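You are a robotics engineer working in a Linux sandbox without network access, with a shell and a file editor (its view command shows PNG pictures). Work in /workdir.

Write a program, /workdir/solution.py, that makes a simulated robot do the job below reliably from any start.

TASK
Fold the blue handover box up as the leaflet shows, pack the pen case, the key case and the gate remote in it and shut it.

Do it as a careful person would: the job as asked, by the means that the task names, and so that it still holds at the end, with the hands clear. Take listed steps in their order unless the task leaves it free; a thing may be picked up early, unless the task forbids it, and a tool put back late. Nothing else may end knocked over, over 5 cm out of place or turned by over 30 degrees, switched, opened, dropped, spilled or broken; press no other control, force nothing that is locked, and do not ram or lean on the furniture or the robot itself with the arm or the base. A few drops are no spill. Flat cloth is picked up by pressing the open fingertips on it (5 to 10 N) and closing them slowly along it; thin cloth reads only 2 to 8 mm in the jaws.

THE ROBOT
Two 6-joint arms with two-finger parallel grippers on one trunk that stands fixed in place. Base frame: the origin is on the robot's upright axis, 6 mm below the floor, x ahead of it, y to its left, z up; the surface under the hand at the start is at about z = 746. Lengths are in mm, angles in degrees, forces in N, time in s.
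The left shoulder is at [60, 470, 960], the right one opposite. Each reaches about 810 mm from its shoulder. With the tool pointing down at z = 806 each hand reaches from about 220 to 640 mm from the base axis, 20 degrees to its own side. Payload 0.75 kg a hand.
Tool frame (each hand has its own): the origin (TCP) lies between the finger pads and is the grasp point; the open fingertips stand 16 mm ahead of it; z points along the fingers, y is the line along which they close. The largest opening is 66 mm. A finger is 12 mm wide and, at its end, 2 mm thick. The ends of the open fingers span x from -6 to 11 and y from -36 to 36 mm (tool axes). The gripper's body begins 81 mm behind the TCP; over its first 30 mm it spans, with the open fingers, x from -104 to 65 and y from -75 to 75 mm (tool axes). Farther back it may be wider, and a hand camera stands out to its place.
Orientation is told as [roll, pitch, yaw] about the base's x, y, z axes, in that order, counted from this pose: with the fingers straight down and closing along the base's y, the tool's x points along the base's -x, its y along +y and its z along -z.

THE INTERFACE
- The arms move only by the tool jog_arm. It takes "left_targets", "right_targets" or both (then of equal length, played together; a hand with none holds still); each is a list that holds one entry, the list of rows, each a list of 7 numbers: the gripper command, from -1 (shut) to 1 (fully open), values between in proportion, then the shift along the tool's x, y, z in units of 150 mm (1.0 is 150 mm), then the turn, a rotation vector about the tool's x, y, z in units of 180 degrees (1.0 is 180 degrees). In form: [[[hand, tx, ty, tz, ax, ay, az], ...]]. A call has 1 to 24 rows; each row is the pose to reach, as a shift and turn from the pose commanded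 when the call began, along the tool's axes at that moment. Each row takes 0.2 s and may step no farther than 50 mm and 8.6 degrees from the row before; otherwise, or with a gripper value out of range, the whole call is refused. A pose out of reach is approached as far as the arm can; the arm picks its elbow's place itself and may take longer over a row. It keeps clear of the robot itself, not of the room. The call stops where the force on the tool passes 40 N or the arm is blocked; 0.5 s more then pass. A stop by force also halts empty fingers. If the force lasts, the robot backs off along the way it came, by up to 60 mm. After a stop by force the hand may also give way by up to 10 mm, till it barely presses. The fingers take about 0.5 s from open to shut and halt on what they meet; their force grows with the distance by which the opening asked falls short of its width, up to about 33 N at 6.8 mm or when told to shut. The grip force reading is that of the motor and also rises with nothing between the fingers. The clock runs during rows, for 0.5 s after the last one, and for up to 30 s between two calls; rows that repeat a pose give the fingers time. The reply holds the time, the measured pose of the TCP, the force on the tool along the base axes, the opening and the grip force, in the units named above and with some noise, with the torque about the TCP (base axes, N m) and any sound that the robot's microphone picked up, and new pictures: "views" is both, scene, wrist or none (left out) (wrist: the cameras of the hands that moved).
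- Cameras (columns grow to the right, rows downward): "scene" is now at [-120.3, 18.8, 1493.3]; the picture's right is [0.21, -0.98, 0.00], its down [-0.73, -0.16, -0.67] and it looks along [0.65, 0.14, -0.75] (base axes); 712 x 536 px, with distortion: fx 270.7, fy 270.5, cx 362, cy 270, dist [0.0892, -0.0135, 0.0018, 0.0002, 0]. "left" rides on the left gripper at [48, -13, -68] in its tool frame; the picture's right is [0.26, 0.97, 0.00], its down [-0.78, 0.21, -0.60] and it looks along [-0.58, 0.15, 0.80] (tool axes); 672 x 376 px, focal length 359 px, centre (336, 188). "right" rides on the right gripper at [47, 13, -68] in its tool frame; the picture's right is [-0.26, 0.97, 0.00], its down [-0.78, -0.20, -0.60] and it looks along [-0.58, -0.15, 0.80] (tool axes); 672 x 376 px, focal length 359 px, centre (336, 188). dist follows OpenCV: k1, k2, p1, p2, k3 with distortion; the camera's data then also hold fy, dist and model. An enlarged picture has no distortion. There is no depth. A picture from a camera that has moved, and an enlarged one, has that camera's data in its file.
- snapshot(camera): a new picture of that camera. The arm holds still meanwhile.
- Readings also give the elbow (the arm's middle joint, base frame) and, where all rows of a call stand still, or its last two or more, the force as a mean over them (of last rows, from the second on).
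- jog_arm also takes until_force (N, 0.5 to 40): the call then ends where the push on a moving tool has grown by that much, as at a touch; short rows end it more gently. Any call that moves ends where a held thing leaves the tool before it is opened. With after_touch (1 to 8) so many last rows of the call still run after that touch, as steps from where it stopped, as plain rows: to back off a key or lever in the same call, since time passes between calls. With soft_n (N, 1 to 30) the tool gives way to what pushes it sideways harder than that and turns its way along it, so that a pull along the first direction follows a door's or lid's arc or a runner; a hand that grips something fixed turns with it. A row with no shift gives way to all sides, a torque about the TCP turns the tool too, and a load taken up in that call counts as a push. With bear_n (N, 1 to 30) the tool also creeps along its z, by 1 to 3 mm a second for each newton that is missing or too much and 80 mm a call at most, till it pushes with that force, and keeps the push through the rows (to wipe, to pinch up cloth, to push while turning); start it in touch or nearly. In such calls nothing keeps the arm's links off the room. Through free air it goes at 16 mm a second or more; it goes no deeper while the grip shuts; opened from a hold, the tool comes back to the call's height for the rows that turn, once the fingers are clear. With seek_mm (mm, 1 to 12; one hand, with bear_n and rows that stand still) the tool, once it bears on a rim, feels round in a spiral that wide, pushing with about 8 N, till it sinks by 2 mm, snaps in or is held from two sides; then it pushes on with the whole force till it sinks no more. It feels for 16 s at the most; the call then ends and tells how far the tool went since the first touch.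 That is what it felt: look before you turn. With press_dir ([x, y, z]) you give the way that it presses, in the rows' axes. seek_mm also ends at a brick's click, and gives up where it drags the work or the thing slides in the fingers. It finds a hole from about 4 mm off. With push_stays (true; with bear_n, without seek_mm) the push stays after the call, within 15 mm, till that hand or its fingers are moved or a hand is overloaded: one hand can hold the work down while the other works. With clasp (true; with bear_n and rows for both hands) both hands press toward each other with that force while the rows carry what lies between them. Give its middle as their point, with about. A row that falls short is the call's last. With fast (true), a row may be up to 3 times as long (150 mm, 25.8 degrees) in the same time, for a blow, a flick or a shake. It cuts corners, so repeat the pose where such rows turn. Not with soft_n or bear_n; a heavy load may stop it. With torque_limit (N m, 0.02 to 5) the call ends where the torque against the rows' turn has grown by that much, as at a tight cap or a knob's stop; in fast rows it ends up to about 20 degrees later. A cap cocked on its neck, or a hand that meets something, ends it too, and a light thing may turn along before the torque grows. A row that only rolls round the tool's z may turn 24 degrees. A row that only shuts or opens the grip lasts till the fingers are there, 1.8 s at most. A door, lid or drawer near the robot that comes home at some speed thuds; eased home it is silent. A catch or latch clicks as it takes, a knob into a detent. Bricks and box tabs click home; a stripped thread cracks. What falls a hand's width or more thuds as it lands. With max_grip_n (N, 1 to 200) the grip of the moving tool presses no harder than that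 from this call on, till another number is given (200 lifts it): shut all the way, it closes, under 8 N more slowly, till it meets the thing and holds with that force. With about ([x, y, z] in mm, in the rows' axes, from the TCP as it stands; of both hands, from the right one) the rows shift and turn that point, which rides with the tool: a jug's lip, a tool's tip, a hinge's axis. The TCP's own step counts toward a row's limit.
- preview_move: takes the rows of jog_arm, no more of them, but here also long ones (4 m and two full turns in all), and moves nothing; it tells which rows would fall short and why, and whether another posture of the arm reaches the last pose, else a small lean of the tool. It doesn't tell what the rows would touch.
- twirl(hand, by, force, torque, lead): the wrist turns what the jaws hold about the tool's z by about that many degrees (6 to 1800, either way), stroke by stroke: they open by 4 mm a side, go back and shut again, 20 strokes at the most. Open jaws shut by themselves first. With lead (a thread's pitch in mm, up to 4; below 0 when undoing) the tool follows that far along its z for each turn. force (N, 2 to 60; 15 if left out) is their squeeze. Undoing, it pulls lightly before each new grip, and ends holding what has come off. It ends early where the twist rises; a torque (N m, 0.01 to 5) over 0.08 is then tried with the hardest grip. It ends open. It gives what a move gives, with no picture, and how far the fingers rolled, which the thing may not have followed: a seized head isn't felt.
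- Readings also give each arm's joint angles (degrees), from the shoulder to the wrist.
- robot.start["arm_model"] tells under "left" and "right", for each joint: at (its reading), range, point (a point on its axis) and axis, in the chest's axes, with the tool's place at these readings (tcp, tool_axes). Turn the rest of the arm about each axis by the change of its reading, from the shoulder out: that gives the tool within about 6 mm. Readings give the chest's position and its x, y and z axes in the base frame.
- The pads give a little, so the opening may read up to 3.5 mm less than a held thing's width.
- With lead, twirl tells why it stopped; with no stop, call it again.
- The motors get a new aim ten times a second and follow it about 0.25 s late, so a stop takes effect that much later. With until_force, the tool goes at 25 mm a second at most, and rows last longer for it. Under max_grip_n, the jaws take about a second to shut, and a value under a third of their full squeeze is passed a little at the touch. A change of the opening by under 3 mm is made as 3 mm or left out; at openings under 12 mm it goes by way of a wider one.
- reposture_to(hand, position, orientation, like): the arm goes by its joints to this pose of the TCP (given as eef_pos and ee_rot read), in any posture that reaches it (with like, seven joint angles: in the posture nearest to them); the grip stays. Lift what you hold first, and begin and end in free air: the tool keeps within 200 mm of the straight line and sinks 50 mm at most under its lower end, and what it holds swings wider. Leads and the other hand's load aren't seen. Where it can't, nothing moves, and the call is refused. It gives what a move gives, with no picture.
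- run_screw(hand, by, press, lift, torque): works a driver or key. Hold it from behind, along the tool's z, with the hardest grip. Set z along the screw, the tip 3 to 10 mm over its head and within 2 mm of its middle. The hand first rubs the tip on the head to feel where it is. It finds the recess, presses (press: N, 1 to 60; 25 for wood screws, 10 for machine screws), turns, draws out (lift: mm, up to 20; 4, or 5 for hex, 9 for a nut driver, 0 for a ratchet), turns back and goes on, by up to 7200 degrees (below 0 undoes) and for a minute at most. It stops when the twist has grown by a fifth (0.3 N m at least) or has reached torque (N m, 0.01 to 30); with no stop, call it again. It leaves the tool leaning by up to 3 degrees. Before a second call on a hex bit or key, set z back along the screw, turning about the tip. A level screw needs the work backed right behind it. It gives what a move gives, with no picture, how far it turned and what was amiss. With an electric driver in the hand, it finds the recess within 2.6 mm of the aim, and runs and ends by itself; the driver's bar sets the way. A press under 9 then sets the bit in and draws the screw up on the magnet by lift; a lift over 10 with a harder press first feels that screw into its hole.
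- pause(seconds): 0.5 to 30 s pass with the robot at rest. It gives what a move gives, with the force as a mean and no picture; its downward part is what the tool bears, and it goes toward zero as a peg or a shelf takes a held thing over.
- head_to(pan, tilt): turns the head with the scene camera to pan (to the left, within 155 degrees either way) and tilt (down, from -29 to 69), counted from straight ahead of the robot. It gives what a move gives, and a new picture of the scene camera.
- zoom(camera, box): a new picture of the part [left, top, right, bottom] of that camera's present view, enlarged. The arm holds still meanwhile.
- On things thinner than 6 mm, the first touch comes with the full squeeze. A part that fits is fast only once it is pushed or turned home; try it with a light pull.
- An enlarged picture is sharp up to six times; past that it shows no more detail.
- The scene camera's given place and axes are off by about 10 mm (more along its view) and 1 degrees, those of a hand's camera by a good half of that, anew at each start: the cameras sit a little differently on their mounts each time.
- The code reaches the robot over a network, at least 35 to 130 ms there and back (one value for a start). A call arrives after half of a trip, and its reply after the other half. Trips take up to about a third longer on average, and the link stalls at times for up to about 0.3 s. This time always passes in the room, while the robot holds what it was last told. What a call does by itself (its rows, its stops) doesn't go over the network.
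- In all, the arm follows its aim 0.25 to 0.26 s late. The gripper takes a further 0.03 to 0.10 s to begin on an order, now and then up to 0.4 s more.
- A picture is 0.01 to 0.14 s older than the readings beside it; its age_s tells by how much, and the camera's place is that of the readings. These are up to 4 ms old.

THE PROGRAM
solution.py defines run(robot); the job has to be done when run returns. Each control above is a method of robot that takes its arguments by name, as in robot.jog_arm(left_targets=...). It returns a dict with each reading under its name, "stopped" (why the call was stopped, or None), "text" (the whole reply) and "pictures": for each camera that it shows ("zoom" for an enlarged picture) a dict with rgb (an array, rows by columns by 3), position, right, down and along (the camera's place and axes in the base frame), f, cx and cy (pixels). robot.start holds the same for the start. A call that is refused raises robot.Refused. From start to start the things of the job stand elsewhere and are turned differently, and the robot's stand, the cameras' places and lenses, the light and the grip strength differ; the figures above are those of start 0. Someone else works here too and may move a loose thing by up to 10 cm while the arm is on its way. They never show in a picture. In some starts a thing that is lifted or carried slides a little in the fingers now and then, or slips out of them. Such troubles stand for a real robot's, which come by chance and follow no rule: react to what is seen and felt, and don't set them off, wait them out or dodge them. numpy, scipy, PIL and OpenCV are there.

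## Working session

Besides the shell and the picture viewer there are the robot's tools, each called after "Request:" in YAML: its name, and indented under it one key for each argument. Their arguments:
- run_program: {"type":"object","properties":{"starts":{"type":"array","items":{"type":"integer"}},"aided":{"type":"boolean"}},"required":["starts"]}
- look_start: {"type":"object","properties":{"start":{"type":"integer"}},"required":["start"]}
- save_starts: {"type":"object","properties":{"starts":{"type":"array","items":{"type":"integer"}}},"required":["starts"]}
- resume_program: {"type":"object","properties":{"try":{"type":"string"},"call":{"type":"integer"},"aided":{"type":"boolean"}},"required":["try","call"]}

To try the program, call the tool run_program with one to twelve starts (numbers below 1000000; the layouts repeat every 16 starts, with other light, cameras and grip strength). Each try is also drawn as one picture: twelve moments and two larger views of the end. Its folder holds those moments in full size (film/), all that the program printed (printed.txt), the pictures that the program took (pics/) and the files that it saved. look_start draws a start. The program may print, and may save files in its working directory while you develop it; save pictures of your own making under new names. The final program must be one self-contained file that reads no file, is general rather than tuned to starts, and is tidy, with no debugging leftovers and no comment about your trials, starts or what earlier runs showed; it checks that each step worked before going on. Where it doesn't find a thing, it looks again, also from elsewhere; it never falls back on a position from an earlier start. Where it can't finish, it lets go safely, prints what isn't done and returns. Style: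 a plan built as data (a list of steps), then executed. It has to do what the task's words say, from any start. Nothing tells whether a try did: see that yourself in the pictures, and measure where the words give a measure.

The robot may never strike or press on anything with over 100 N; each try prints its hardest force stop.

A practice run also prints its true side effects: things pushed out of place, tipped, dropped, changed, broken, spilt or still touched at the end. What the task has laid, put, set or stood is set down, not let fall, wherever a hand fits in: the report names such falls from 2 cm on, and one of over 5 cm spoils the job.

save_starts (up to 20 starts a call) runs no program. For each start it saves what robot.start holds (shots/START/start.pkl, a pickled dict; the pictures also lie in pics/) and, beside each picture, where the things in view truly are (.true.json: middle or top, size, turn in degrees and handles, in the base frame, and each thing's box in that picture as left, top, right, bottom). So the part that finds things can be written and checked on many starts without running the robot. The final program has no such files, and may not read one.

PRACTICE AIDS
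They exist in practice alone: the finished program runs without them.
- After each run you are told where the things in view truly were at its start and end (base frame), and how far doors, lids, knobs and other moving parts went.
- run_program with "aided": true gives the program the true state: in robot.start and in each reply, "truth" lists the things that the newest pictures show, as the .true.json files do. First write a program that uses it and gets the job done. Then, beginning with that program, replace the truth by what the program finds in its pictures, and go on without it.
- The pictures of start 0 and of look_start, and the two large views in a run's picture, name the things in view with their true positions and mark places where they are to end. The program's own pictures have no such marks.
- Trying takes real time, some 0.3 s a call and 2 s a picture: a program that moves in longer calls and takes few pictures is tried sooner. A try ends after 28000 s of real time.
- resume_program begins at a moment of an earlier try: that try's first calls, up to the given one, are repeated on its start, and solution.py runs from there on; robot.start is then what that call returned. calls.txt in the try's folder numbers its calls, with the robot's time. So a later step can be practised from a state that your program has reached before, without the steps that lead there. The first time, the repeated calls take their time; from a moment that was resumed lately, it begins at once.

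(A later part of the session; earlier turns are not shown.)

View /tmp/m.png

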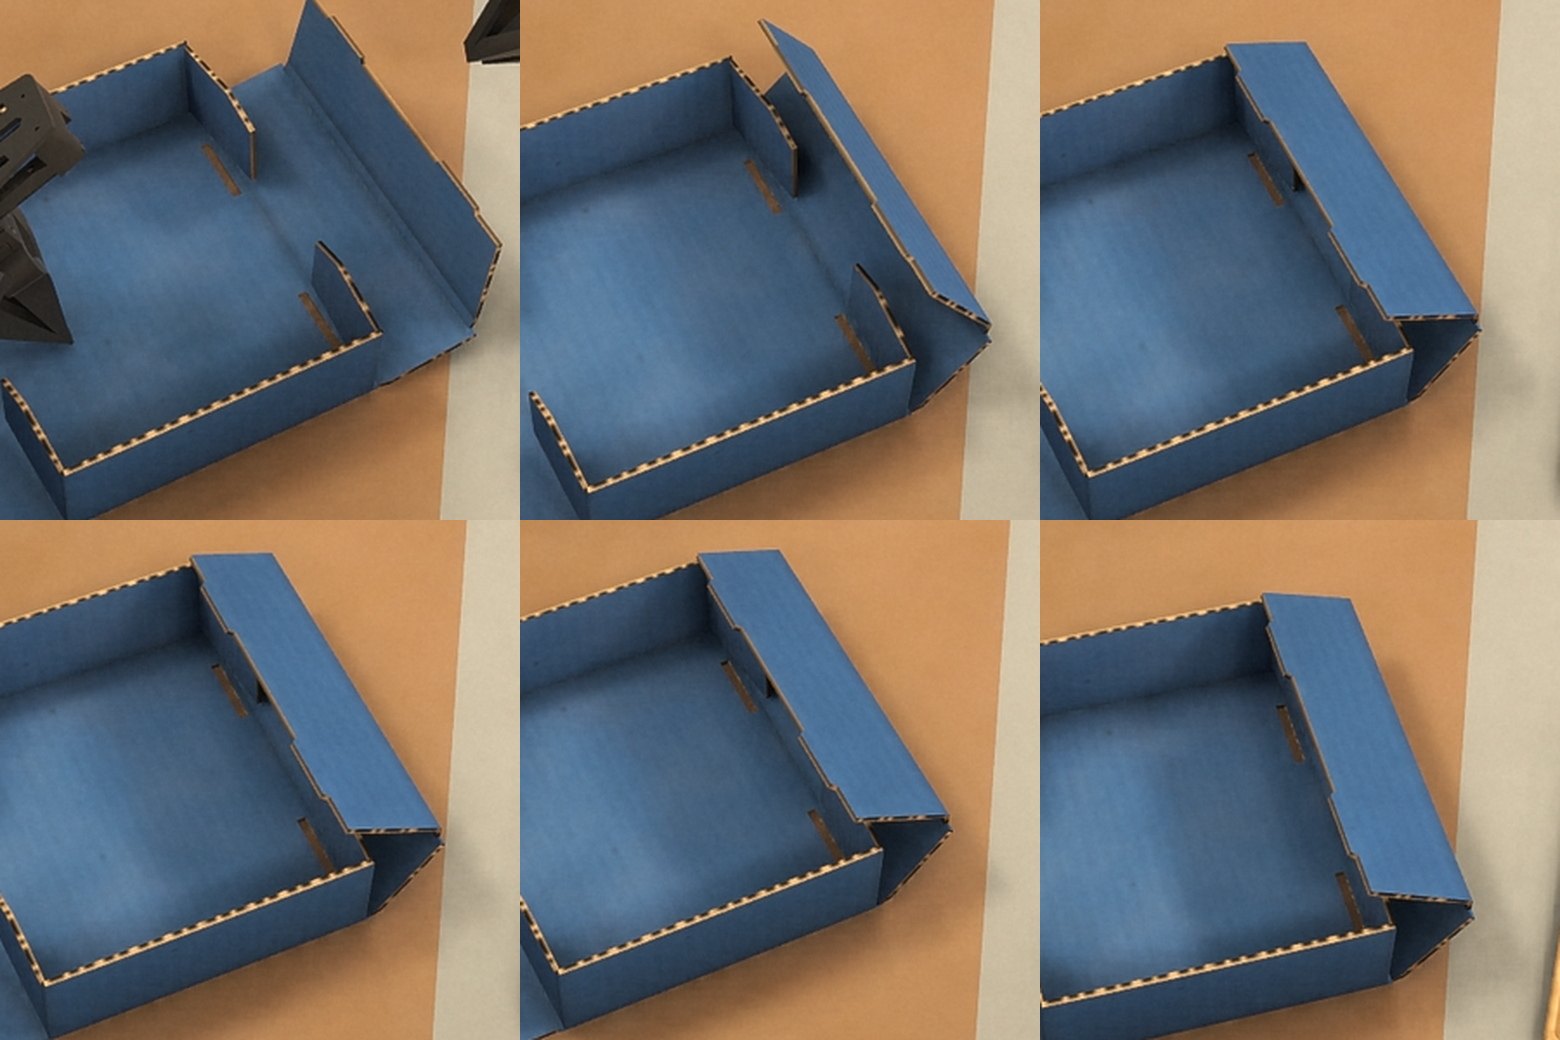

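View /workdir/runs/114_start242/film.png

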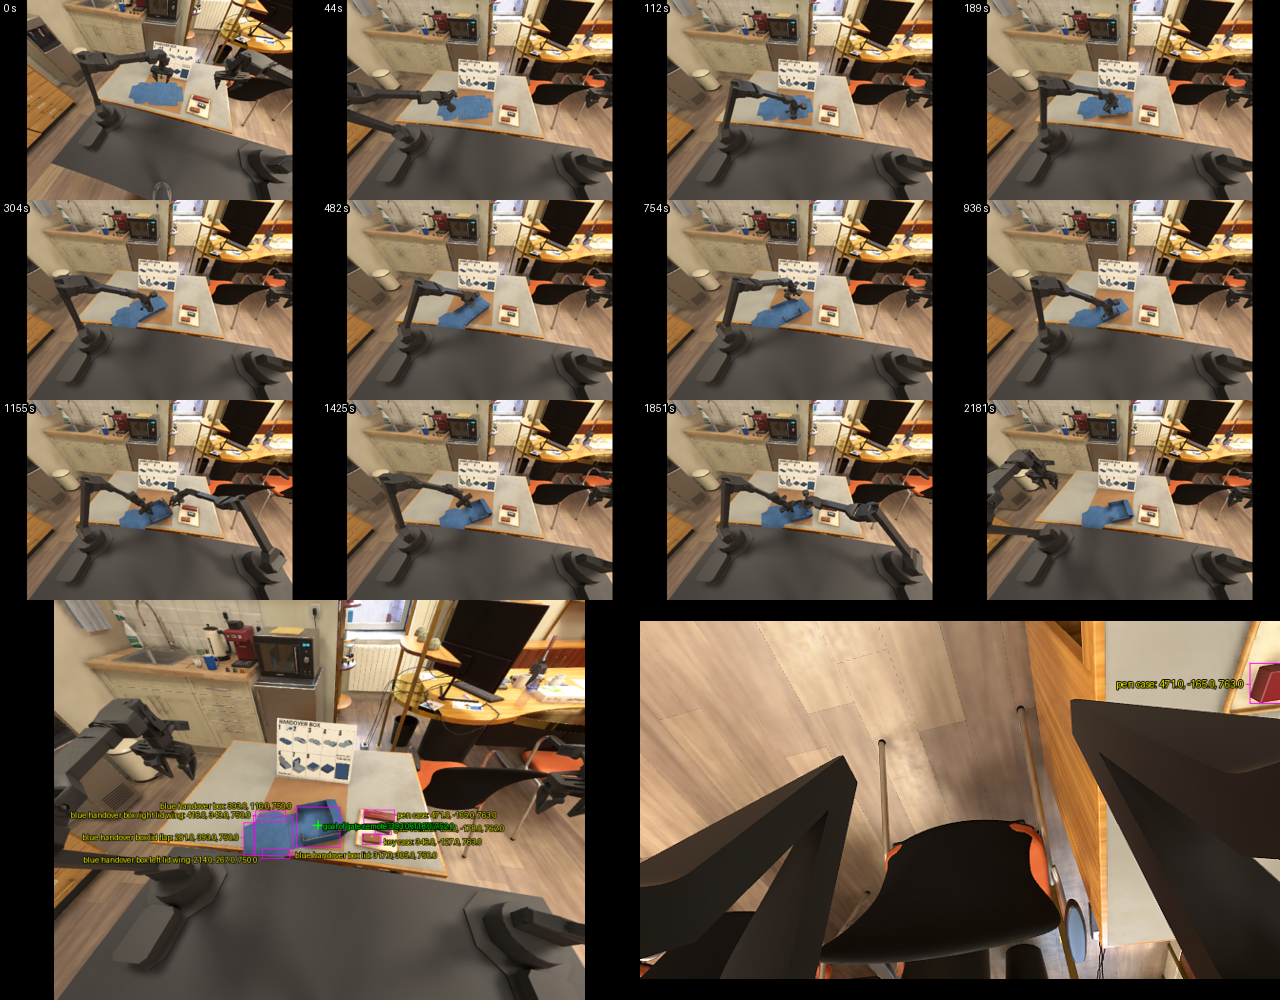

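```bash
cd /workdir && cat src/f_stroke.py src/i_run.py
```

```text
# ---------------------------------------------------------------- strokes and holds

MOST_STRAIN = 20.0


class Stance:
    """A way to hold the hand in a frame: the jaws close along its x, and the hand leans along its y by pitch.

    A key is (x, z, roll, opening, press, push): where the inner fingertip is, how far the hand is rolled over
    toward x, the jaws' opening, and the forces down and along x, which may be left out."""

    def __init__(self, frame, pitch=0.0, inner=1, twist=0.0):
        self.frame, self.pitch, self.inner, self.twist = frame, pitch, inner, twist

    def moved(self, T):
        return type(self)(T @ self.frame, self.pitch, self.inner, self.twist)

    def pose(self, x, z, roll, opening, *forces):
        R = spin(Y * roll) @ spin(X * self.pitch * (1 + self.twist * roll / 45)) @ tool_axes(-Z, X * self.inner)
        low_corner = 5 * R[:, 0] * np.sign(self.pitch) * self.inner
        return self.frame @ tool_at(vec(x, 0, z + 1.7 * max(0.0, sin(roll))) + low_corner, R, self.inner, opening)

    def path(self, *keys, spacing=3.01):
        """Goals from the first key through the others, close enough to follow in straight lines."""
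        keys, goals = [np.pad(key, (0, 6 - len(key))) for key in keys], []
        for a, b in zip(keys, keys[1:]):
            for key in np.linspace(a, b, 2 + int(np.abs(b - a).max() / spacing))[1:]:
                goals.append(Goal(self.pose(*key), key[3], self.frame[:3, :3] @ vec(key[5], 0, -key[4]), self.inner))
        return goals

    def tip(self, arm):
        return apply(inverse(self.frame), arm.tip(self.inner))

    def roll(self, arm):
        closing = self.frame[:3, :3].T @ arm.tool[:3, 1] * self.inner
        return heading(vec(closing[0], -closing[2]))


class Pivot(Stance):
    """A stance with the hand upright, in which a key's roll turns it about the inner fingertip instead."""

    def pose(self, x, z, roll, opening, *forces):
        return Stance(self.frame @ pose(spin(Z * roll)), inner=self.inner).pose(x, z, 4, opening)


def astride(angle, reach, opening):
    """Key with the jaws astride a panel that stands at this angle, and their tips this far from its crease."""
    return -reach * cos(angle) + opening / 2 * sin(angle), reach * sin(angle) + opening / 2 * cos(angle) - CARD / 2, angle - 90, opening


def shortfall(margin):
    return np.maximum(0, 10 - margin) ** 2 / 10


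class Stroke:
    """A hand's motion through keys at the box, and the stances in which it may be made.

    The first frame, pitch and twist are preferred, and so is a distance from the shoulder within radii.
    The hand comes in along its fingers from back millimetres off. As a grip, it leaves creases at the angles in sets."""

    def __init__(self, cell, arm, frames, keys, pitches=(0,), inners=(1, -1), twists=(0,), radii=(0, 999), back=0, kind=Stance, sets=()):
        self.cell, self.arm, self.keys, self.radii, self.back, self.sets = cell, arm, keys, radii, shift(-Z * back), dict(sets)
        self.stances = [kind(*choice) for choice in itertools.product(frames, pitches, inners, twists)]
        self.poses = np.array([[way.pose(*keys[0]) @ self.back] + [way.pose(*key) for key in keys] for way in self.stances])
        parts = arm.hand_parts(np.eye(4), keys[0][3])
        hand = np.vstack([finger[:8] for finger in parts[:2]] + parts[2:])
        self.corners = np.hstack([apply(self.poses[:, index], hand) for index in (0, -1)]
                                 + [apply(self.poses[:, index], hand[16:]) for index in (1, (len(keys) + 1) // 2)])
        self.bias = np.array([abs(way.pitch - pitches[0]) / 40 + abs(way.twist - twists[0]) + norm((way.frame - frames[0])[:3, 3]) / 25
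                              for way in self.stances])
        # A stretched arm meters forces badly.
        self.elbow_share = 0.3 if max(norm(key[4:]) for key in keys) > 8 else 0.7

    def strains(self, places):
        """How awkward each stance is with the box at each of these places."""
        poses = places[:, None, None] @ self.poses
        q = self.arm.solve(poses)
        margin = np.minimum((q - JOINT_LOW) * (1, 1, 1, 1, 2, 1), JOINT_HIGH - q).min((2, 3))
        margin = np.minimum(margin, self.elbow_share * (q[..., 2].min(2) - JOINT_LOW[2]))
        radius = np.hypot(*(poses[:, :, 1, :2, 3] - self.arm.shoulder[:2]).T).T
        strain = self.bias + shortfall(margin) + ((radius - np.clip(radius, *self.radii)) / 25) ** 2
        strain += 100 * (np.abs(np.diff(q, axis=2)) > 120).any((2, 3))
        place, way = np.nonzero(strain < MOST_STRAIN)
        strain[place, way] += shortfall(self.cell.room(apply(places[place], self.corners[way])) - 5)
        return strain

    def easiest(self):
        strains = self.strains(self.cell.box.T[None])[0]
        if strains.min() > MOST_STRAIN:
            raise Trouble(f"the {self.arm.side} hand cannot get at the box")
        return np.argmin(strains + 0.002 * np.abs(self.arm.solve(self.cell.box.T @ self.poses[:, 0]) - self.arm.aim).sum(1))

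    def begin(self, way=None):
        """Bring the hand to the first key, and return its stance in the room."""
        way = self.easiest() if way is None else way
        stance = self.stances[way].moved(self.cell.box.T)
        print('  stroke', self.arm.side, stance.pitch, stance.inner, stance.twist, self.strains(self.cell.box.T[None])[0, way].round(1))  #DEV
        approach(self.cell, self.arm, stance.pose(*self.keys[0]), self.keys[0][3], self.back)
        return stance


def approach(cell, arm, T, opening, back=np.eye(4)):
    """Bring a hand to a pose at the box; after a long way, see first that the box is still there."""
    if arm.astray or norm(pose_vector(inverse(T) @ arm.target)) > 25:
        cell.go(arm, arm.raised(T @ back, cell.table + 62), opening)
        if not cell.hold:
            cell.check_box()
    arm.move(T, opening)
    arm.settle()


class Hold:
    """A hand's hold on the box: a grip on a wall, or fingertips pressed on the floor."""

    def __init__(self, stroke, way=None):
        self.cell, self.arm, self.stroke, self.opening = stroke.cell, stroke.arm, stroke, stroke.keys[0][3]
        self.way = stroke.easiest() if way is None else way
        self.cell.park(self.arm.partner)
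        self.arm.follow(stroke.begin(self.way).path(*stroke.keys))
        self.cell.hold = self
        if self.opening:
            self.arm.settle(2.5, 2)
            clamp(self.arm)
            self.cell.box = self.cell.box.folded(stroke.sets)
        self.down = shift(Z * (self.arm.tool - self.arm.target)[2, 3]) @ self.arm.target

    def carry(self, places):
        self.cell.park(self.arm.partner)
        grip = inverse(self.cell.box.T) @ self.down
        self.down = places[-1] @ grip
        if self.opening:
            goals = [Goal(shift(Z * 4) @ T @ grip, 0) for T in places] + [Goal(self.down, 0)]
        else:
            goals = [Goal(T @ grip, 0, 2 * unit((T - last)[:3, 3]) - 10 * Z) for last, T in zip(places, places[1:])]
        self.arm.follow(goals)
        self.arm.settle(3)
        self.cell.box.T = places[-1]

    def lift(self, height, tilt):
        self.arm.move(shift(Z * height) @ about(self.arm.tip(), self.cell.box.T[:3, 0], tilt) @ self.down, pace=5, turn=1)

    def press(self, force):
        self.arm.follow([Goal(self.down, 0, force)] * 3, pace=4, turn=1)

    def release(self):
        self.cell.hold = None
        self.arm.unload()
        if self.opening:
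            self.arm.jaws(self.opening, 3)
            self.arm.withdraw(60)
        else:
            self.arm.follow([Goal(shift(Z * height) @ self.arm.target, 0) for height in (2, 5, 10, 65)])


def clamp(arm, most=12):
    arm.jaws(0, 4, max_grip_n=200)
    note(CELL[0], 'clamp', arm)  #DEV
    if not 1 < arm.opening < most:
        raise Trouble(f"the {arm.side} hand missed the card")


def floor_press(cell, roll=0):
    keys = [(44, 8, roll, 0), (44, 2, roll, 0), (44, 0, roll, 0), (44, 0, roll, 0, 10)]
    return Stroke(cell, cell.left, [cell.box.crease("back", 5)], keys, (0, -15, 15))


def side_grip(cell, s):
    """A grip that also sets the side upright."""
    name, keys = ("side", s), [(15, 70, 0, 44), (16, 23, 0, 44), astride(94, 23, 44)]
    return Stroke(cell, cell.left, [cell.box.crease(name, -10)], keys, s * vec(20, 8, 32, 42), sets={name: max(88, cell.box.folds[name])})


def left_hold(cell):
    """The left hand's way to move the box: by a side that stands, or else by dragging the flat blank."""
    standing = [s for s in (-1, 1) if cell.box.folds["side", s] > 58]
    return side_grip(cell, standing[0]) if standing else floor_press(cell)


def front_grip(cell):
    return Stroke(cell, cell.right, [cell.box.crease("front", -10)], [(17.5, 62, 0, 28), (17.5, 14, 0, 28)], (-30, -20, -40, -48), (1,))


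# Places of the box are searched on a grid of x, y and yaw; a step of it counts as much as this strain.
GRID_STEP = vec(15, 15, 10)
STEP_COST = 0.15 * np.linalg.norm(np.mgrid[-1:2, -1:2, -1:2], axis=0)


def places_around(T, turns):
    """Grid of poses with this one in its middle."""
    x, y, yaw = (np.mgrid[-13:14, -20:21, -turns:turns + 1].T * GRID_STEP).T
    places = np.zeros(x.shape + (4, 4)) + [T @ pose(spin(Z * turn)) for turn in yaw[0, 0]]
    places[..., :2, 3] += np.stack([x, y], axis=-1)
    return places


def travel_costs(passable):
    """Cost of the cheapest way from the middle of a grid to each of its cells."""
    costs = np.full(passable.shape, np.inf)
    costs.flat[costs.size // 2] = 0 if passable.flat[costs.size // 2] else np.inf
    while True:
        spread = np.where(passable, grey_erosion(costs, structure=-STEP_COST, mode="nearest"), np.inf)
        if (spread == costs).all():
            return costs
        costs = spread


def cheapest_way(costs, end):
    """The cells from the middle of a grid to this one."""
    padded, cells = np.pad(costs, 1, constant_values=np.inf), [end]
    while costs[cells[0]] > 0:
        around = padded[tuple(slice(i, i + 3) for i in cells[0])] + 0.99 * STEP_COST
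        cells.insert(0, tuple(np.add(cells[0], np.unravel_index(around.argmin(), around.shape)) - 1))
    return tuple(np.transpose(cells))


def in_batches(measure, places):
    """A measure of each of many places, taken a few at a time to spare memory."""
    return np.concatenate([measure(batch) for batch in np.array_split(places, 1 + len(places) // 100)])


def plan_move(cell, grip, strokes, bound):
    """The grip's stance and the places along the way to where strain and travel add up to least, if that is under bound."""
    grid = places_around(cell.box.T, 20 if grip.keys[0][3] else 0)
    places, middle = grid.reshape(-1, 4, 4), grid[..., 0, 0].size // 2
    overhang = outside(cell.table_top, apply(places, cell.box.solids()[0])).max(1)
    chosen = np.flatnonzero(overhang <= max(0, overhang[middle]))
    gaps, rim = np.full((len(places), len(cell.obstacles)), -99.0), cell.box.rim()
    gaps[chosen] = in_batches(lambda batch: cell.gaps(apply(batch, rim)).T, places[chosen])
    chosen = np.flatnonzero((gaps >= np.minimum(12, gaps[middle] - 1)).all(1))
    gripping = np.full((len(places), len(grip.stances)), np.inf)
    gripping[chosen] = in_batches(grip.strains, places[chosen])
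    ways = [cell.hold.way] if cell.hold else range(len(grip.stances))
    costs = [travel_costs(gripping[:, way].reshape(grid.shape[:3]) < max(8, min(MOST_STRAIN, gripping[middle, way] + 1))) for way in ways]
    totals = np.array([cost.ravel() + gripping[:, way] + gripping[middle, way] / 2 for way, cost in zip(ways, costs)])
    totals += shortfall(gaps.min(1) - 10)
    order, best = np.argsort(totals.min(0)), None
    for chosen in np.array_split(order, len(order) // 400):
        sums = totals[:, chosen].min(0)
        if sums[0] >= bound:
            break
        sums += sum(stroke.strains(places[chosen]).min(1) for stroke in strokes)
        if sums.min() < bound:
            bound, best = sums.min(), chosen[sums.argmin()]
    if best is None:
        return None, []
    index = totals[:, best].argmin()
    print('  plan', round(bound, 1), places[best][:2, 3].round(), round(heading(places[best][:, 0])), [round(float(s.strains(places[[best]]).min()), 1) for s in (grip, *strokes)])  #DEV
    return ways[index], grid[cheapest_way(costs[index], np.unravel_index(best, grid.shape[:3]))]


def strain_here(cell, strokes):
    """How awkward these strokes are, and how cramped the box is, where it lies now."""
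    cramped = shortfall(cell.room(apply(cell.box.T, cell.box.rim())) - 10)
    return cramped + sum(stroke.strains(cell.box.T[None]).min() for stroke in strokes)


def hold_for(cell, grip, *strokes):
    """Take hold of the box by this grip, and bring it to where these strokes come easily."""
    for _ in range(3):
        way, places = plan_move(cell, cell.hold.stroke if cell.hold else grip, strokes, 3 * MOST_STRAIN)
        hold = cell.hold or Hold(grip, way)
        if len(places) > 1:
            hold.carry(places)
        cell.look()
        if len(places) < 2 or strain_here(cell, strokes) < 8:
            break
    return hold


def place_for(cell, grip, *strokes, bearable=1.0):
    """Leave the box lying free where these strokes come easily. Returns whether a hand had to be laid on it."""
    strain = strain_here(cell, strokes)
    if strain > bearable:
        way, places = plan_move(cell, cell.hold.stroke if cell.hold else grip, strokes, strain - bearable * (not cell.hold))
        if len(places) > 1:
            (cell.hold or Hold(grip, way)).carry(places)
    if not cell.hold:
        return False
    cell.hold.release()
    cell.look()
    return True


# ---------------------------------------------------------------- the plan

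PLAN = [
    ("find the flat blank, the tray and the leaflet's stand", look_round),
    ("calibrate the left hand", calibrate, "left"),
    ("calibrate the right hand", calibrate, "right"),
    ("choose the side to begin with", order_sides),
    ("raise the first side", raise_side, 0),
    ("crease the first side well", overbend_side, 0),
    ("raise the second side", raise_side, 1),
    ("crease the second side well", overbend_side, 1),
    ("turn in the left back ear", turn_ear_in, ("back ear", -1), 84, 152),
    ("turn in the left front ear", turn_ear_in, ("front ear", -1), 80, 146),
    ("turn in the right front ear", turn_ear_in, ("front ear", 1), 80, 146),
    ("turn in the right back ear", turn_ear_in, ("back ear", 1), 84, 152),
    ("set the right side upright again", straighten_side, 1),
    ("raise the front wall", raise_front),
    ("crease the front wall's top", bend_top),
    ("roll the inner wall over into its slots", lock_front),
    ("square the left back ear", turn_ear_in, ("back ear", -1), 83, 146),
    ("square the right back ear", turn_ear_in, ("back ear", 1), 83, 146),
    ("raise the back wall", raise_back),
    ("fold in the lid's left wing", fold_wing, -1),
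    ("crease the left wing well", nip_wing, -1),
    ("fold in the lid's right wing", fold_wing, 1),
    ("crease the right wing well", nip_wing, 1),
    ("fold in the lid's flap", fold_flap),
    ("pack the pen case", pack, [PEN_CASE], True),
    ("pack the key case", pack, [KEY_CASE], True),
    ("pack the gate remote", pack, [REMOTE], True),
    ("draw nearer and pack what lay too far off", pack, ITEMS),
    ("see that all three lie in the box", pack, ITEMS),
    ("shut the lid", shut_lid),
]


def let_go(cell):
    """Free both hands from whatever they hold or touch, and take them away: backward, or else up or off the robot's body."""
    cell.hold = None
    for arm in sorted(cell.arms, key=lambda arm: -arm.tip()[2]):
        for way in (-arm.tool[:3, 2], unit(X + 3 * Z), unit(3 * X + Z)):
            try:
                arm.recover()
                if arm.tip()[2] < cell.table + 220:
                    if arm.grip == 0 and arm.opening > 25:
                        arm.move(shift(Z * (cell.table + 12 - arm.tip()[2])) @ arm.target, pace=5)
                    arm.jaws(min(OPEN, arm.opening + 12), 3)
                    arm.move(arm.raised(shift(60 * way) @ arm.target, 0), pace=12)
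                cell.park(arm)
                break
            except (Trouble, cell.robot.Refused) as trouble:
                print(f"While letting go: {trouble}")


def carry_out(cell, what, step, *arguments):
    """Do one step of the plan, beginning it afresh after trouble. Returns whether it is done."""
    for _ in range(8):
        try:
            step(cell, *arguments)
            return True
        except (Trouble, cell.robot.Refused) as trouble:
            print(f"While trying to {what}: {trouble}")
            troubled(cell)  #DEV
            let_go(cell)
    return False


def run(robot):
    cell = Cell(robot)
    for number, entry in enumerate(PLAN):
        if not carry_out(cell, *entry):
            print("Not done:", "; ".join(what for what, *_ in PLAN[number:]))
            return
    print("The box is folded, packed and shut.")
```

```bash
cd /workdir && cat src/b_arm.py
```

```text
# ---------------------------------------------------------------- arms

class Trouble(Exception):
    """A step did not work."""


OPEN = 66.0
TIP = vec(4.7, 0.0, 16.0)
JOINT_LOW = vec(-170, -100, 24, -170, 12, -170)
JOINT_HIGH = vec(170, 67, 170, 170, 122, 170)
# A joint rests short of its command by these weights of [weight, way, way * |load|], in degrees.
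LAG_GUESS = np.array([[0, 0.15, 0], [-0.155, 0.25, 0.08], [-0.13, 0.15, 0.13],
                      [-0.3, 0.15, 0], [-0.3, 0.25, 0], [0, 0.2, 0]])
LAG_DOUBT = np.array([[0.01, 0.03, 0.01], [0.04, 0.1, 0.03], [0.05, 0.1, 0.04],
                      [0.2, 0.04, 0.05], [0.2, 0.04, 0.05], [0.01, 0.04, 0.01]])
# Degrees by which each joint gives under one newton metre.
GIVE = vec(0.95, 0.216, 0.22, 3.0, 0.7, 3.0)
# The robot stops at a force reading of 40 N, which includes the joints' friction.
FORCE_CEILING = 32.0


def fingertip(finger, opening):
    """End of one finger's pad (finger is +1 or -1, or 0 for the middle) in the tool frame."""
    return TIP + Y * finger * opening / 2


def tool_at(point, R, finger=0, opening=0.0):
    """Tool pose with orientation R that puts a fingertip at point."""
    return pose(R, point - R @ fingertip(finger, opening))


# A finger, with y counted from its pad; then the rail, the body and the cameras of a hand.
FINGER = sections((16, (-0.25, 9.73), (0.03, 1.72)), (-16, (-11.58, 16.12), (3.07, 15.6)),
                  (-46, (-23, 23), (6, 23)), (-72, (-23, 23), (8.5, 26)))
BODY = [sections((-72, (-22, 22), (-75, 75)), (-100, (-22, 22), (-75, 75))),
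        block((-40, 40), (-40, 40), (-90, -125, -160, -195, -230)),
        sections((-100, (-106, -30), (-23, 23)), (-145, (-106, -30), (-23, 23))),
        sections((-64, (40, 69), (-26, 0)), (-92, (40, 69), (-26, 0)))]
FINGER_PLANES, BODY_PLANES = planes_of(FINGER), [planes_of(part) for part in BODY]


class Goal:
    """A tool pose and opening, and the force that one of the fingertips is to exert there."""

    def __init__(self, T, opening, force=(0, 0, 0), finger=0):
        self.T, self.opening = T, opening
        self.wrench = np.concatenate([force, np.cross(T[:3, :3] @ fingertip(finger, opening), force)])


class Arm:
    """One arm: its kinematics, the errors of its readings, and the lag of its soft joints."""

    def __init__(self, robot, side):
        self.robot, self.side, self.partner = robot, side, None
        model = robot.start["arm_model"][side]
        points = np.array(model["point"]) + robot.start["chest position"]
        self.shoulder = points[1]
        upper = points[3] - points[1]
        self.upper = norm(upper)
        self.crook = heading(vec(upper[2], upper @ unit(np.cross(model["axis"][1], Z)))) - model["at"][1]
        self.fore = norm(points[5] - points[3])
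        self.hand = norm(np.subtract(model["tcp"], model["point"][5]))
        self.offsets, self.base = np.zeros(6), np.zeros(3)
        self.reply = robot.start
        self.command = pose(squared(np.transpose(model["tool_axes"])), np.add(model["tcp"], robot.start["chest position"]))
        self.mount = inverse(self.command) @ camera_pose(robot.start["pictures"][side])
        self.signs = np.sign((self.links(self.angles(self.command))[1] * np.delete(model["axis"], 2, axis=0)).sum(1))
        self.aim = self.joints()
        self.way, self.lead, self.trim, self.wrench = np.zeros((4, 6))
        self.grip, self.astray, self.clicks = OPEN, True, 0
        self.lag = LAG_GUESS.copy()
        self.lag_cov = np.array([np.diag(d ** 2) for d in LAG_DOUBT])

    def links(self, q):
        """Points and axes of the joints, and the tool pose, as the motors reckon them."""
        turn = spin(Z * q[0])
        elbow = self.shoulder + turn @ spin(Y * (q[1] + self.crook)) @ Z * self.upper
        fore = turn @ spin(Y * (q[1] + q[2])) @ spin(Z * q[3])
        wrist = elbow + fore[:, 2] * self.fore
        R = fore @ spin(Y * q[4]) @ spin(Z * q[5])
        points = np.array([self.shoulder, self.shoulder, elbow, wrist, wrist, wrist])
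        axes = np.array([Z, turn[:, 1], turn[:, 1], fore[:, 2], fore[:, 1], R[:, 2]])
        return points, axes, pose(R, wrist + R[:, 2] * self.hand)

    def angles(self, T):
        """Inverse of links, for a pose or a stack of poses."""
        reach = T[..., :3, 3] - T[..., :3, 2] * self.hand - self.shoulder
        waist, out, up = np.arctan2(reach[..., 1], reach[..., 0]), np.hypot(reach[..., 0], reach[..., 1]), reach[..., 2]
        bend = np.arccos(np.clip((out ** 2 + up ** 2 - self.upper ** 2 - self.fore ** 2) / (2 * self.upper * self.fore), -1, 1))
        lean = np.arctan2(out, up) - np.arctan2(self.fore * np.sin(bend), self.upper + self.fore * np.cos(bend))
        xy = (T[..., 0, :3] + 1j * T[..., 1, :3]) * np.exp(-1j * waist)[..., None]
        zx = (T[..., 2, :3] + 1j * xy.real) * np.exp(-1j * (lean + bend))[..., None]
        x, y, z = zx.imag, xy.imag, zx.real
        wrist = np.arctan2(y[..., 2], x[..., 2]), np.arccos(np.clip(z[..., 2], -1, 1)), np.arctan2(z[..., 1], -z[..., 0])
        return np.degrees(np.stack([waist, lean, bend, *wrist], axis=-1)) + self.crook * vec(0, -1, 1, 0, 0, 0)

    def load(self, q):
        """Rough torque of the arm's own weight on each joint, in N m."""
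        points, axes, T = self.links(q)
        weights = [(1, 7.8, 0.3 * points[1] + 0.7 * points[2]), (2, 7.2, 0.38 * points[2] + 0.62 * points[3]),
                   (5, 7.2, apply(T, (-8, 0, -108)))]
        torque = np.zeros(6)
        for last, newtons, centre in weights:
            torque[:last + 1] += (np.cross(centre - points, -Z * newtons) * axes).sum(1)[:last + 1] / 1000
        return torque

    def joints(self):
        """The joint readings, made finer by the reading of the tool's place."""
        q = self.signs * np.delete(self.reply[self.side + "_joint angles"], 2)
        points, axes, T = self.links(q)
        J = np.radians(np.cross(axes, T[:3, 3] - points))
        return q + J @ np.linalg.solve(J.T @ J + 6 * np.eye(3), self.reply[self.side + "_eef_pos"] - T[:3, 3])

    def reposture(self, T):
        """Go to a pose by the joints; afterwards the commanded pose is known exactly."""
        turn = Rotation.from_matrix(T[:3, :3] @ TOOL_DOWN).as_euler("xyz", degrees=True)
        like = np.insert(self.signs * self.angles(T), 2, 0)
        self.hear(self.robot.reposture_to(hand=self.side, position=T[:3, 3].tolist(), orientation=turn.tolist(), like=like.tolist()))
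        self.command, self.aim = T, self.joints()
        self.way, self.trim, self.wrench = np.zeros((3, 6))
        self.lead, self.astray = self.angles(T) - self.aim, False

    def true_pose(self, q):
        return shift(self.base) @ self.links(q + self.offsets)[2]

    def solve(self, T):
        return self.angles(shift(-self.base) @ T) - self.offsets

    def margin(self, T):
        """Degrees by which the joints stay inside their range at this pose, or at each of a stack of poses."""
        q = self.solve(T)
        return np.minimum(q - JOINT_LOW, JOINT_HIGH - q).min(-1)

    def clearance(self, points, T, opening=None):
        """How far the hand stays from these points at this pose; without an opening, the fingers do not count."""
        local = apply(inverse(T), points) * (1, np.sign(self.shoulder[1]), 1)
        gaps = [outside(planes, local) for planes in BODY_PLANES]
        if opening is not None:
            gaps.append(outside(FINGER_PLANES, np.column_stack([local[:, 0], np.abs(local[:, 1]) - opening / 2, local[:, 2]])))
        return np.min(gaps, initial=99.0)

    def hand_parts(self, T, opening):
        """Corners of the convex parts of the hand at this pose, the two fingers first."""
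        fingers = [(FINGER + Y * opening / 2) * (1, finger, 1) for finger in (1, -1)]
        return [apply(T, part * (1, np.sign(self.shoulder[1]), 1)) for part in fingers + BODY]

    def solids(self):
        """Corners of the convex parts of the hand and the arm as they stand."""
        joints = self.links(self.joints() + self.offsets)[0] + self.base
        return self.hand_parts(self.tool, self.opening) + [rounded(joints[1:3], 42), rounded(joints[2:4], 42)]

    @property
    def tool(self):
        return self.true_pose(self.joints())

    @property
    def target(self):
        return self.true_pose(self.aim)

    @property
    def opening(self):
        return self.reply[self.side + "_opening"]

    @property
    def force(self):
        return np.array(self.reply[self.side + "_contact_force"])

    def tip(self, finger=0):
        return apply(self.tool, fingertip(finger, self.opening))

    def compliance(self, way):
        """Millimetres by which the tool gives in this direction under one newton."""
        points, axes, T = self.links(self.aim)
        return np.radians(GIVE) @ (np.cross(axes, T[:3, 3] - points) @ way) ** 2 / 1000

    def lag_terms(self, q, effort=0.0):
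        weight = self.load(q)
        return np.stack([weight, self.way, self.way * np.abs(weight - effort)], axis=1)

    def learn_lag(self):
        """Refine the lag model from where a move through free air came to rest."""
        q = self.joints()
        terms, lags = self.lag_terms(q), self.angles(self.command) - q
        for j in np.flatnonzero(np.abs(self.way) > 0.99):
            gain = self.lag_cov[j] @ terms[j] / (terms[j] @ self.lag_cov[j] @ terms[j] + 0.12 ** 2)
            self.lag[j] += gain * np.clip(lags[j] - self.lag[j] @ terms[j], -0.6, 0.6)
            self.lag_cov[j] -= np.outer(gain, terms[j] @ self.lag_cov[j])

    def steps_along(self, goals, pace, turn):
        """Joint angles, opening and wrench, row by row, along straight lines through goals."""
        steps, T, grip, wrench = [], self.target, self.grip, self.wrench
        for goal in goals:
            if self.margin(goal.T) < min(-5, self.margin(T) - 1):
                raise Trouble(f"the {self.side} arm cannot reach its next pose")
            move = pose_vector(inverse(T) @ goal.T)
            count = max(1, int(np.ceil(max(norm(move[:3]) / pace, norm(move[3:]) / turn))))
            for share in np.arange(1, count + 1) / count:
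                steps.append((self.solve(blend(T, goal.T, share)), grip + (goal.opening - grip) * share,
                              wrench + (goal.wrench - wrench) * share))
            T, grip, wrench = goal.T, goal.opening, goal.wrench
        return steps

    def advance(self, step):
        """Move the commanded pose on by a row, ahead of the joints by their lag and give. Returns the lead still owed."""
        q, self.grip, self.wrench = step
        self.way, self.aim = np.clip(self.way + (q - self.aim) / 0.08, -1, 1), q
        points, axes, T = self.links(q)
        levers = np.hstack([np.cross(axes, T[:3, 3] - points), axes]) / 1000
        effort = levers @ self.wrench
        lags = self.lag * self.lag_terms(q, effort)
        friction = lags[:, 1:].sum(1)
        felt = np.linalg.lstsq(levers, friction / GIVE, rcond=0.01)[0][:3]
        share = max([0.0] + [s for s in np.linspace(0, 1, 11) if norm(self.wrench[:3] + s * felt) < FORCE_CEILING])
        lead = lags[:, 0] + share * friction + GIVE * effort + self.trim
        self.lead = self.lead + (lead - self.lead) / max(1.0, np.abs(lead - self.lead).max() / 0.8)
        self.command = self.links(q + self.lead)[2]
        return np.abs(lead - self.lead).max()

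    def recover(self):
        """After a stop, reckon the commanded pose from the force on the tool."""
        self.aim, self.astray = self.joints(), True
        self.way, self.trim, self.wrench = np.zeros((3, 6))
        points, axes, T = self.links(self.aim)
        effort = -np.cross(axes, T[:3, 3] - points) @ self.force / 1000 - axes @ self.reply[self.side + "_torque"]
        self.lead = (self.lag[:, 0] * self.load(self.aim) + GIVE * effort) * (1, 1, 1, 0, 0, 0)
        self.command = self.links(self.aim + self.lead)[2]

    def resume(self):
        """Take up again the push that a stop of the other arm has cancelled."""
        step = self.aim, self.grip, self.wrench
        self.recover()
        if step[2].any():
            self.play([step] * 2)

    def hear(self, reply):
        self.reply = self.partner.reply = reply
        self.clicks += str(reply.get("heard")).count("click")

    def hold(self, seconds):
        self.hear(self.robot.pause(seconds=seconds))

    def play(self, steps, **options):
        """Run steps. A stop is trouble, unless something has merely left the jaws."""
        steps = list(steps)
        while steps:
            rows, sent, origin = [], [], inverse(self.command)
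            length = 24 if len(steps) > 32 or len(steps) < 23 else len(steps) - 9
            while steps and len(rows) < length:
                sent.append(steps[0])
                if self.advance(steps[0]) < 0.01 or len(steps) > 1:
                    steps.pop(0)
                move = pose_vector(origin @ self.command)
                rows.append([float(np.clip(2 * self.grip / OPEN - 1, -1, 1)), *(move[:3] / 150).tolist(), *(move[3:] / 180).tolist()])
            self.hear(self.robot.jog_arm(**{self.side + "_targets": [rows]}, **options))
            servo_log(self, options)  #DEV
            if self.reply["stopped"] or re.search("commanded pose|out of reach", self.reply["text"]):
                slip = re.search(r"row (\d+).*left the tool", self.reply["text"])
                self.recover()
                if not slip:
                    self.partner.recover()
                    raise Trouble(f"the {self.side} arm was stopped")
                self.partner.resume()
                steps = sent[min(int(slip[1]), len(sent)) - 1:] + steps

    def follow(self, goals, pace=8.0, turn=4.0, **options):
        self.play(self.steps_along(goals, pace, turn), **options)

    def move(self, T, opening=None, pace=8.0, turn=4.0, **options):
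        self.follow([Goal(T, self.grip if opening is None else opening)], pace, turn, **options)

    def jaws(self, opening, rows=2, **options):
        self.play([(self.aim, opening, self.wrench)] * rows, **options)

    def raised(self, T, height):
        """The pose lifted till the whole hand is at this height or more, and eased where the arm cannot reach that."""
        q = self.solve(T)
        T = shift(Z * max(0.0, height - np.vstack(self.hand_parts(T, OPEN))[:, 2].min())) @ T
        while self.solve(T)[2] < JOINT_LOW[2]:
            T = shift(-3 * unit((T[:3, 3] - T[:3, 2] * self.hand - self.shoulder) * (1, 1, 0))) @ T
        return self.true_pose(np.clip(q + wrap(self.solve(T) - q), JOINT_LOW - 2, JOINT_HIGH + 2))

    def route(self, goal, height, count):
        """Poses from above where the hand is to above goal, with the joints turning evenly."""
        ends = [self.solve(self.raised(T, height)) for T in (self.target, goal)]
        return [self.raised(self.true_pose(q), height) for q in np.linspace(*ends, count + 1)]

    def swing(self, goal, opening, height):
        """Go to goal through free air, with the whole hand at this height or more on the way."""
        if self.margin(goal) < -5:
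            raise Trouble(f"the {self.side} arm cannot reach its next pose")
        self.trim, self.wrench = np.zeros((2, 6))
        if self.astray or np.abs(self.aim - self.joints()).max() > 40:
            self.move(self.raised(self.target, height + 10), pace=15)
            self.reposture(self.links(self.aim)[2])
        fine = self.route(goal, height, 20)
        moves = [pose_vector(inverse(a) @ b) for a, b in zip(fine, fine[1:])]
        count = 1 + int(20 * max(max(norm(m[:3]) / 36, norm(m[3:]) / 6.5) for m in moves))
        steps = self.steps_along([Goal(fine[0], self.grip)], 25, 6)
        steps += [(self.solve(T), grip, self.wrench)
                  for T, grip in zip(self.route(goal, height, count), np.linspace(self.grip, opening, count + 1))][1:]
        count = 2 + int(norm(pose_vector(inverse(goal) @ fine[-1]) * (1, 1, 1, 5, 5, 5)) / 16)
        steps += [(self.solve(blend(fine[-1], goal, sin(90 * share))), opening, self.wrench) for share in np.arange(1, count + 1) / count]
        self.play(steps + steps[-1:])
        self.learn_lag()

    def ease(self, *shares):
        """Lessen the push without moving."""
        self.play([(self.aim, self.grip, self.wrench * share) for share in shares])

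    def unload(self):
        """Take the push off the fingertips where they are, so that nothing jerks when they leave."""
        if self.wrench[2] < -18:
            self.ease(0.8, 0.65)
        here = self.tool
        self.follow([Goal(here, self.grip, Z * self.wrench[2] * share) for share in (0.8, 0.8, 0.3, 0.3, 0, 0)])

    def withdraw(self, distance, opening=None):
        """Draw the hand back along its fingers."""
        self.move(self.raised(self.target @ shift(-Z * distance), 0), opening, pace=12)

    def settle(self, within=1.5, tries=4):
        """Lean on the command till the tool is within so many millimetres of its target."""
        for _ in range(tries):
            miss = pose_vector(inverse(self.target) @ self.tool)
            print('   settle', self.side, miss) if VERBOSE else 0  #DEV
            if norm(miss[:3]) < within and norm(miss[3:]) < within / 2:
                return
            short = self.aim - self.joints()
            against = short * self.way < -0.08
            self.way = np.where(against, np.sign(short) * 0.5, self.way)
            self.trim = self.trim + np.where(against, 0, np.clip(short, -2, 2))
            self.jaws(self.grip, rows=1)
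```

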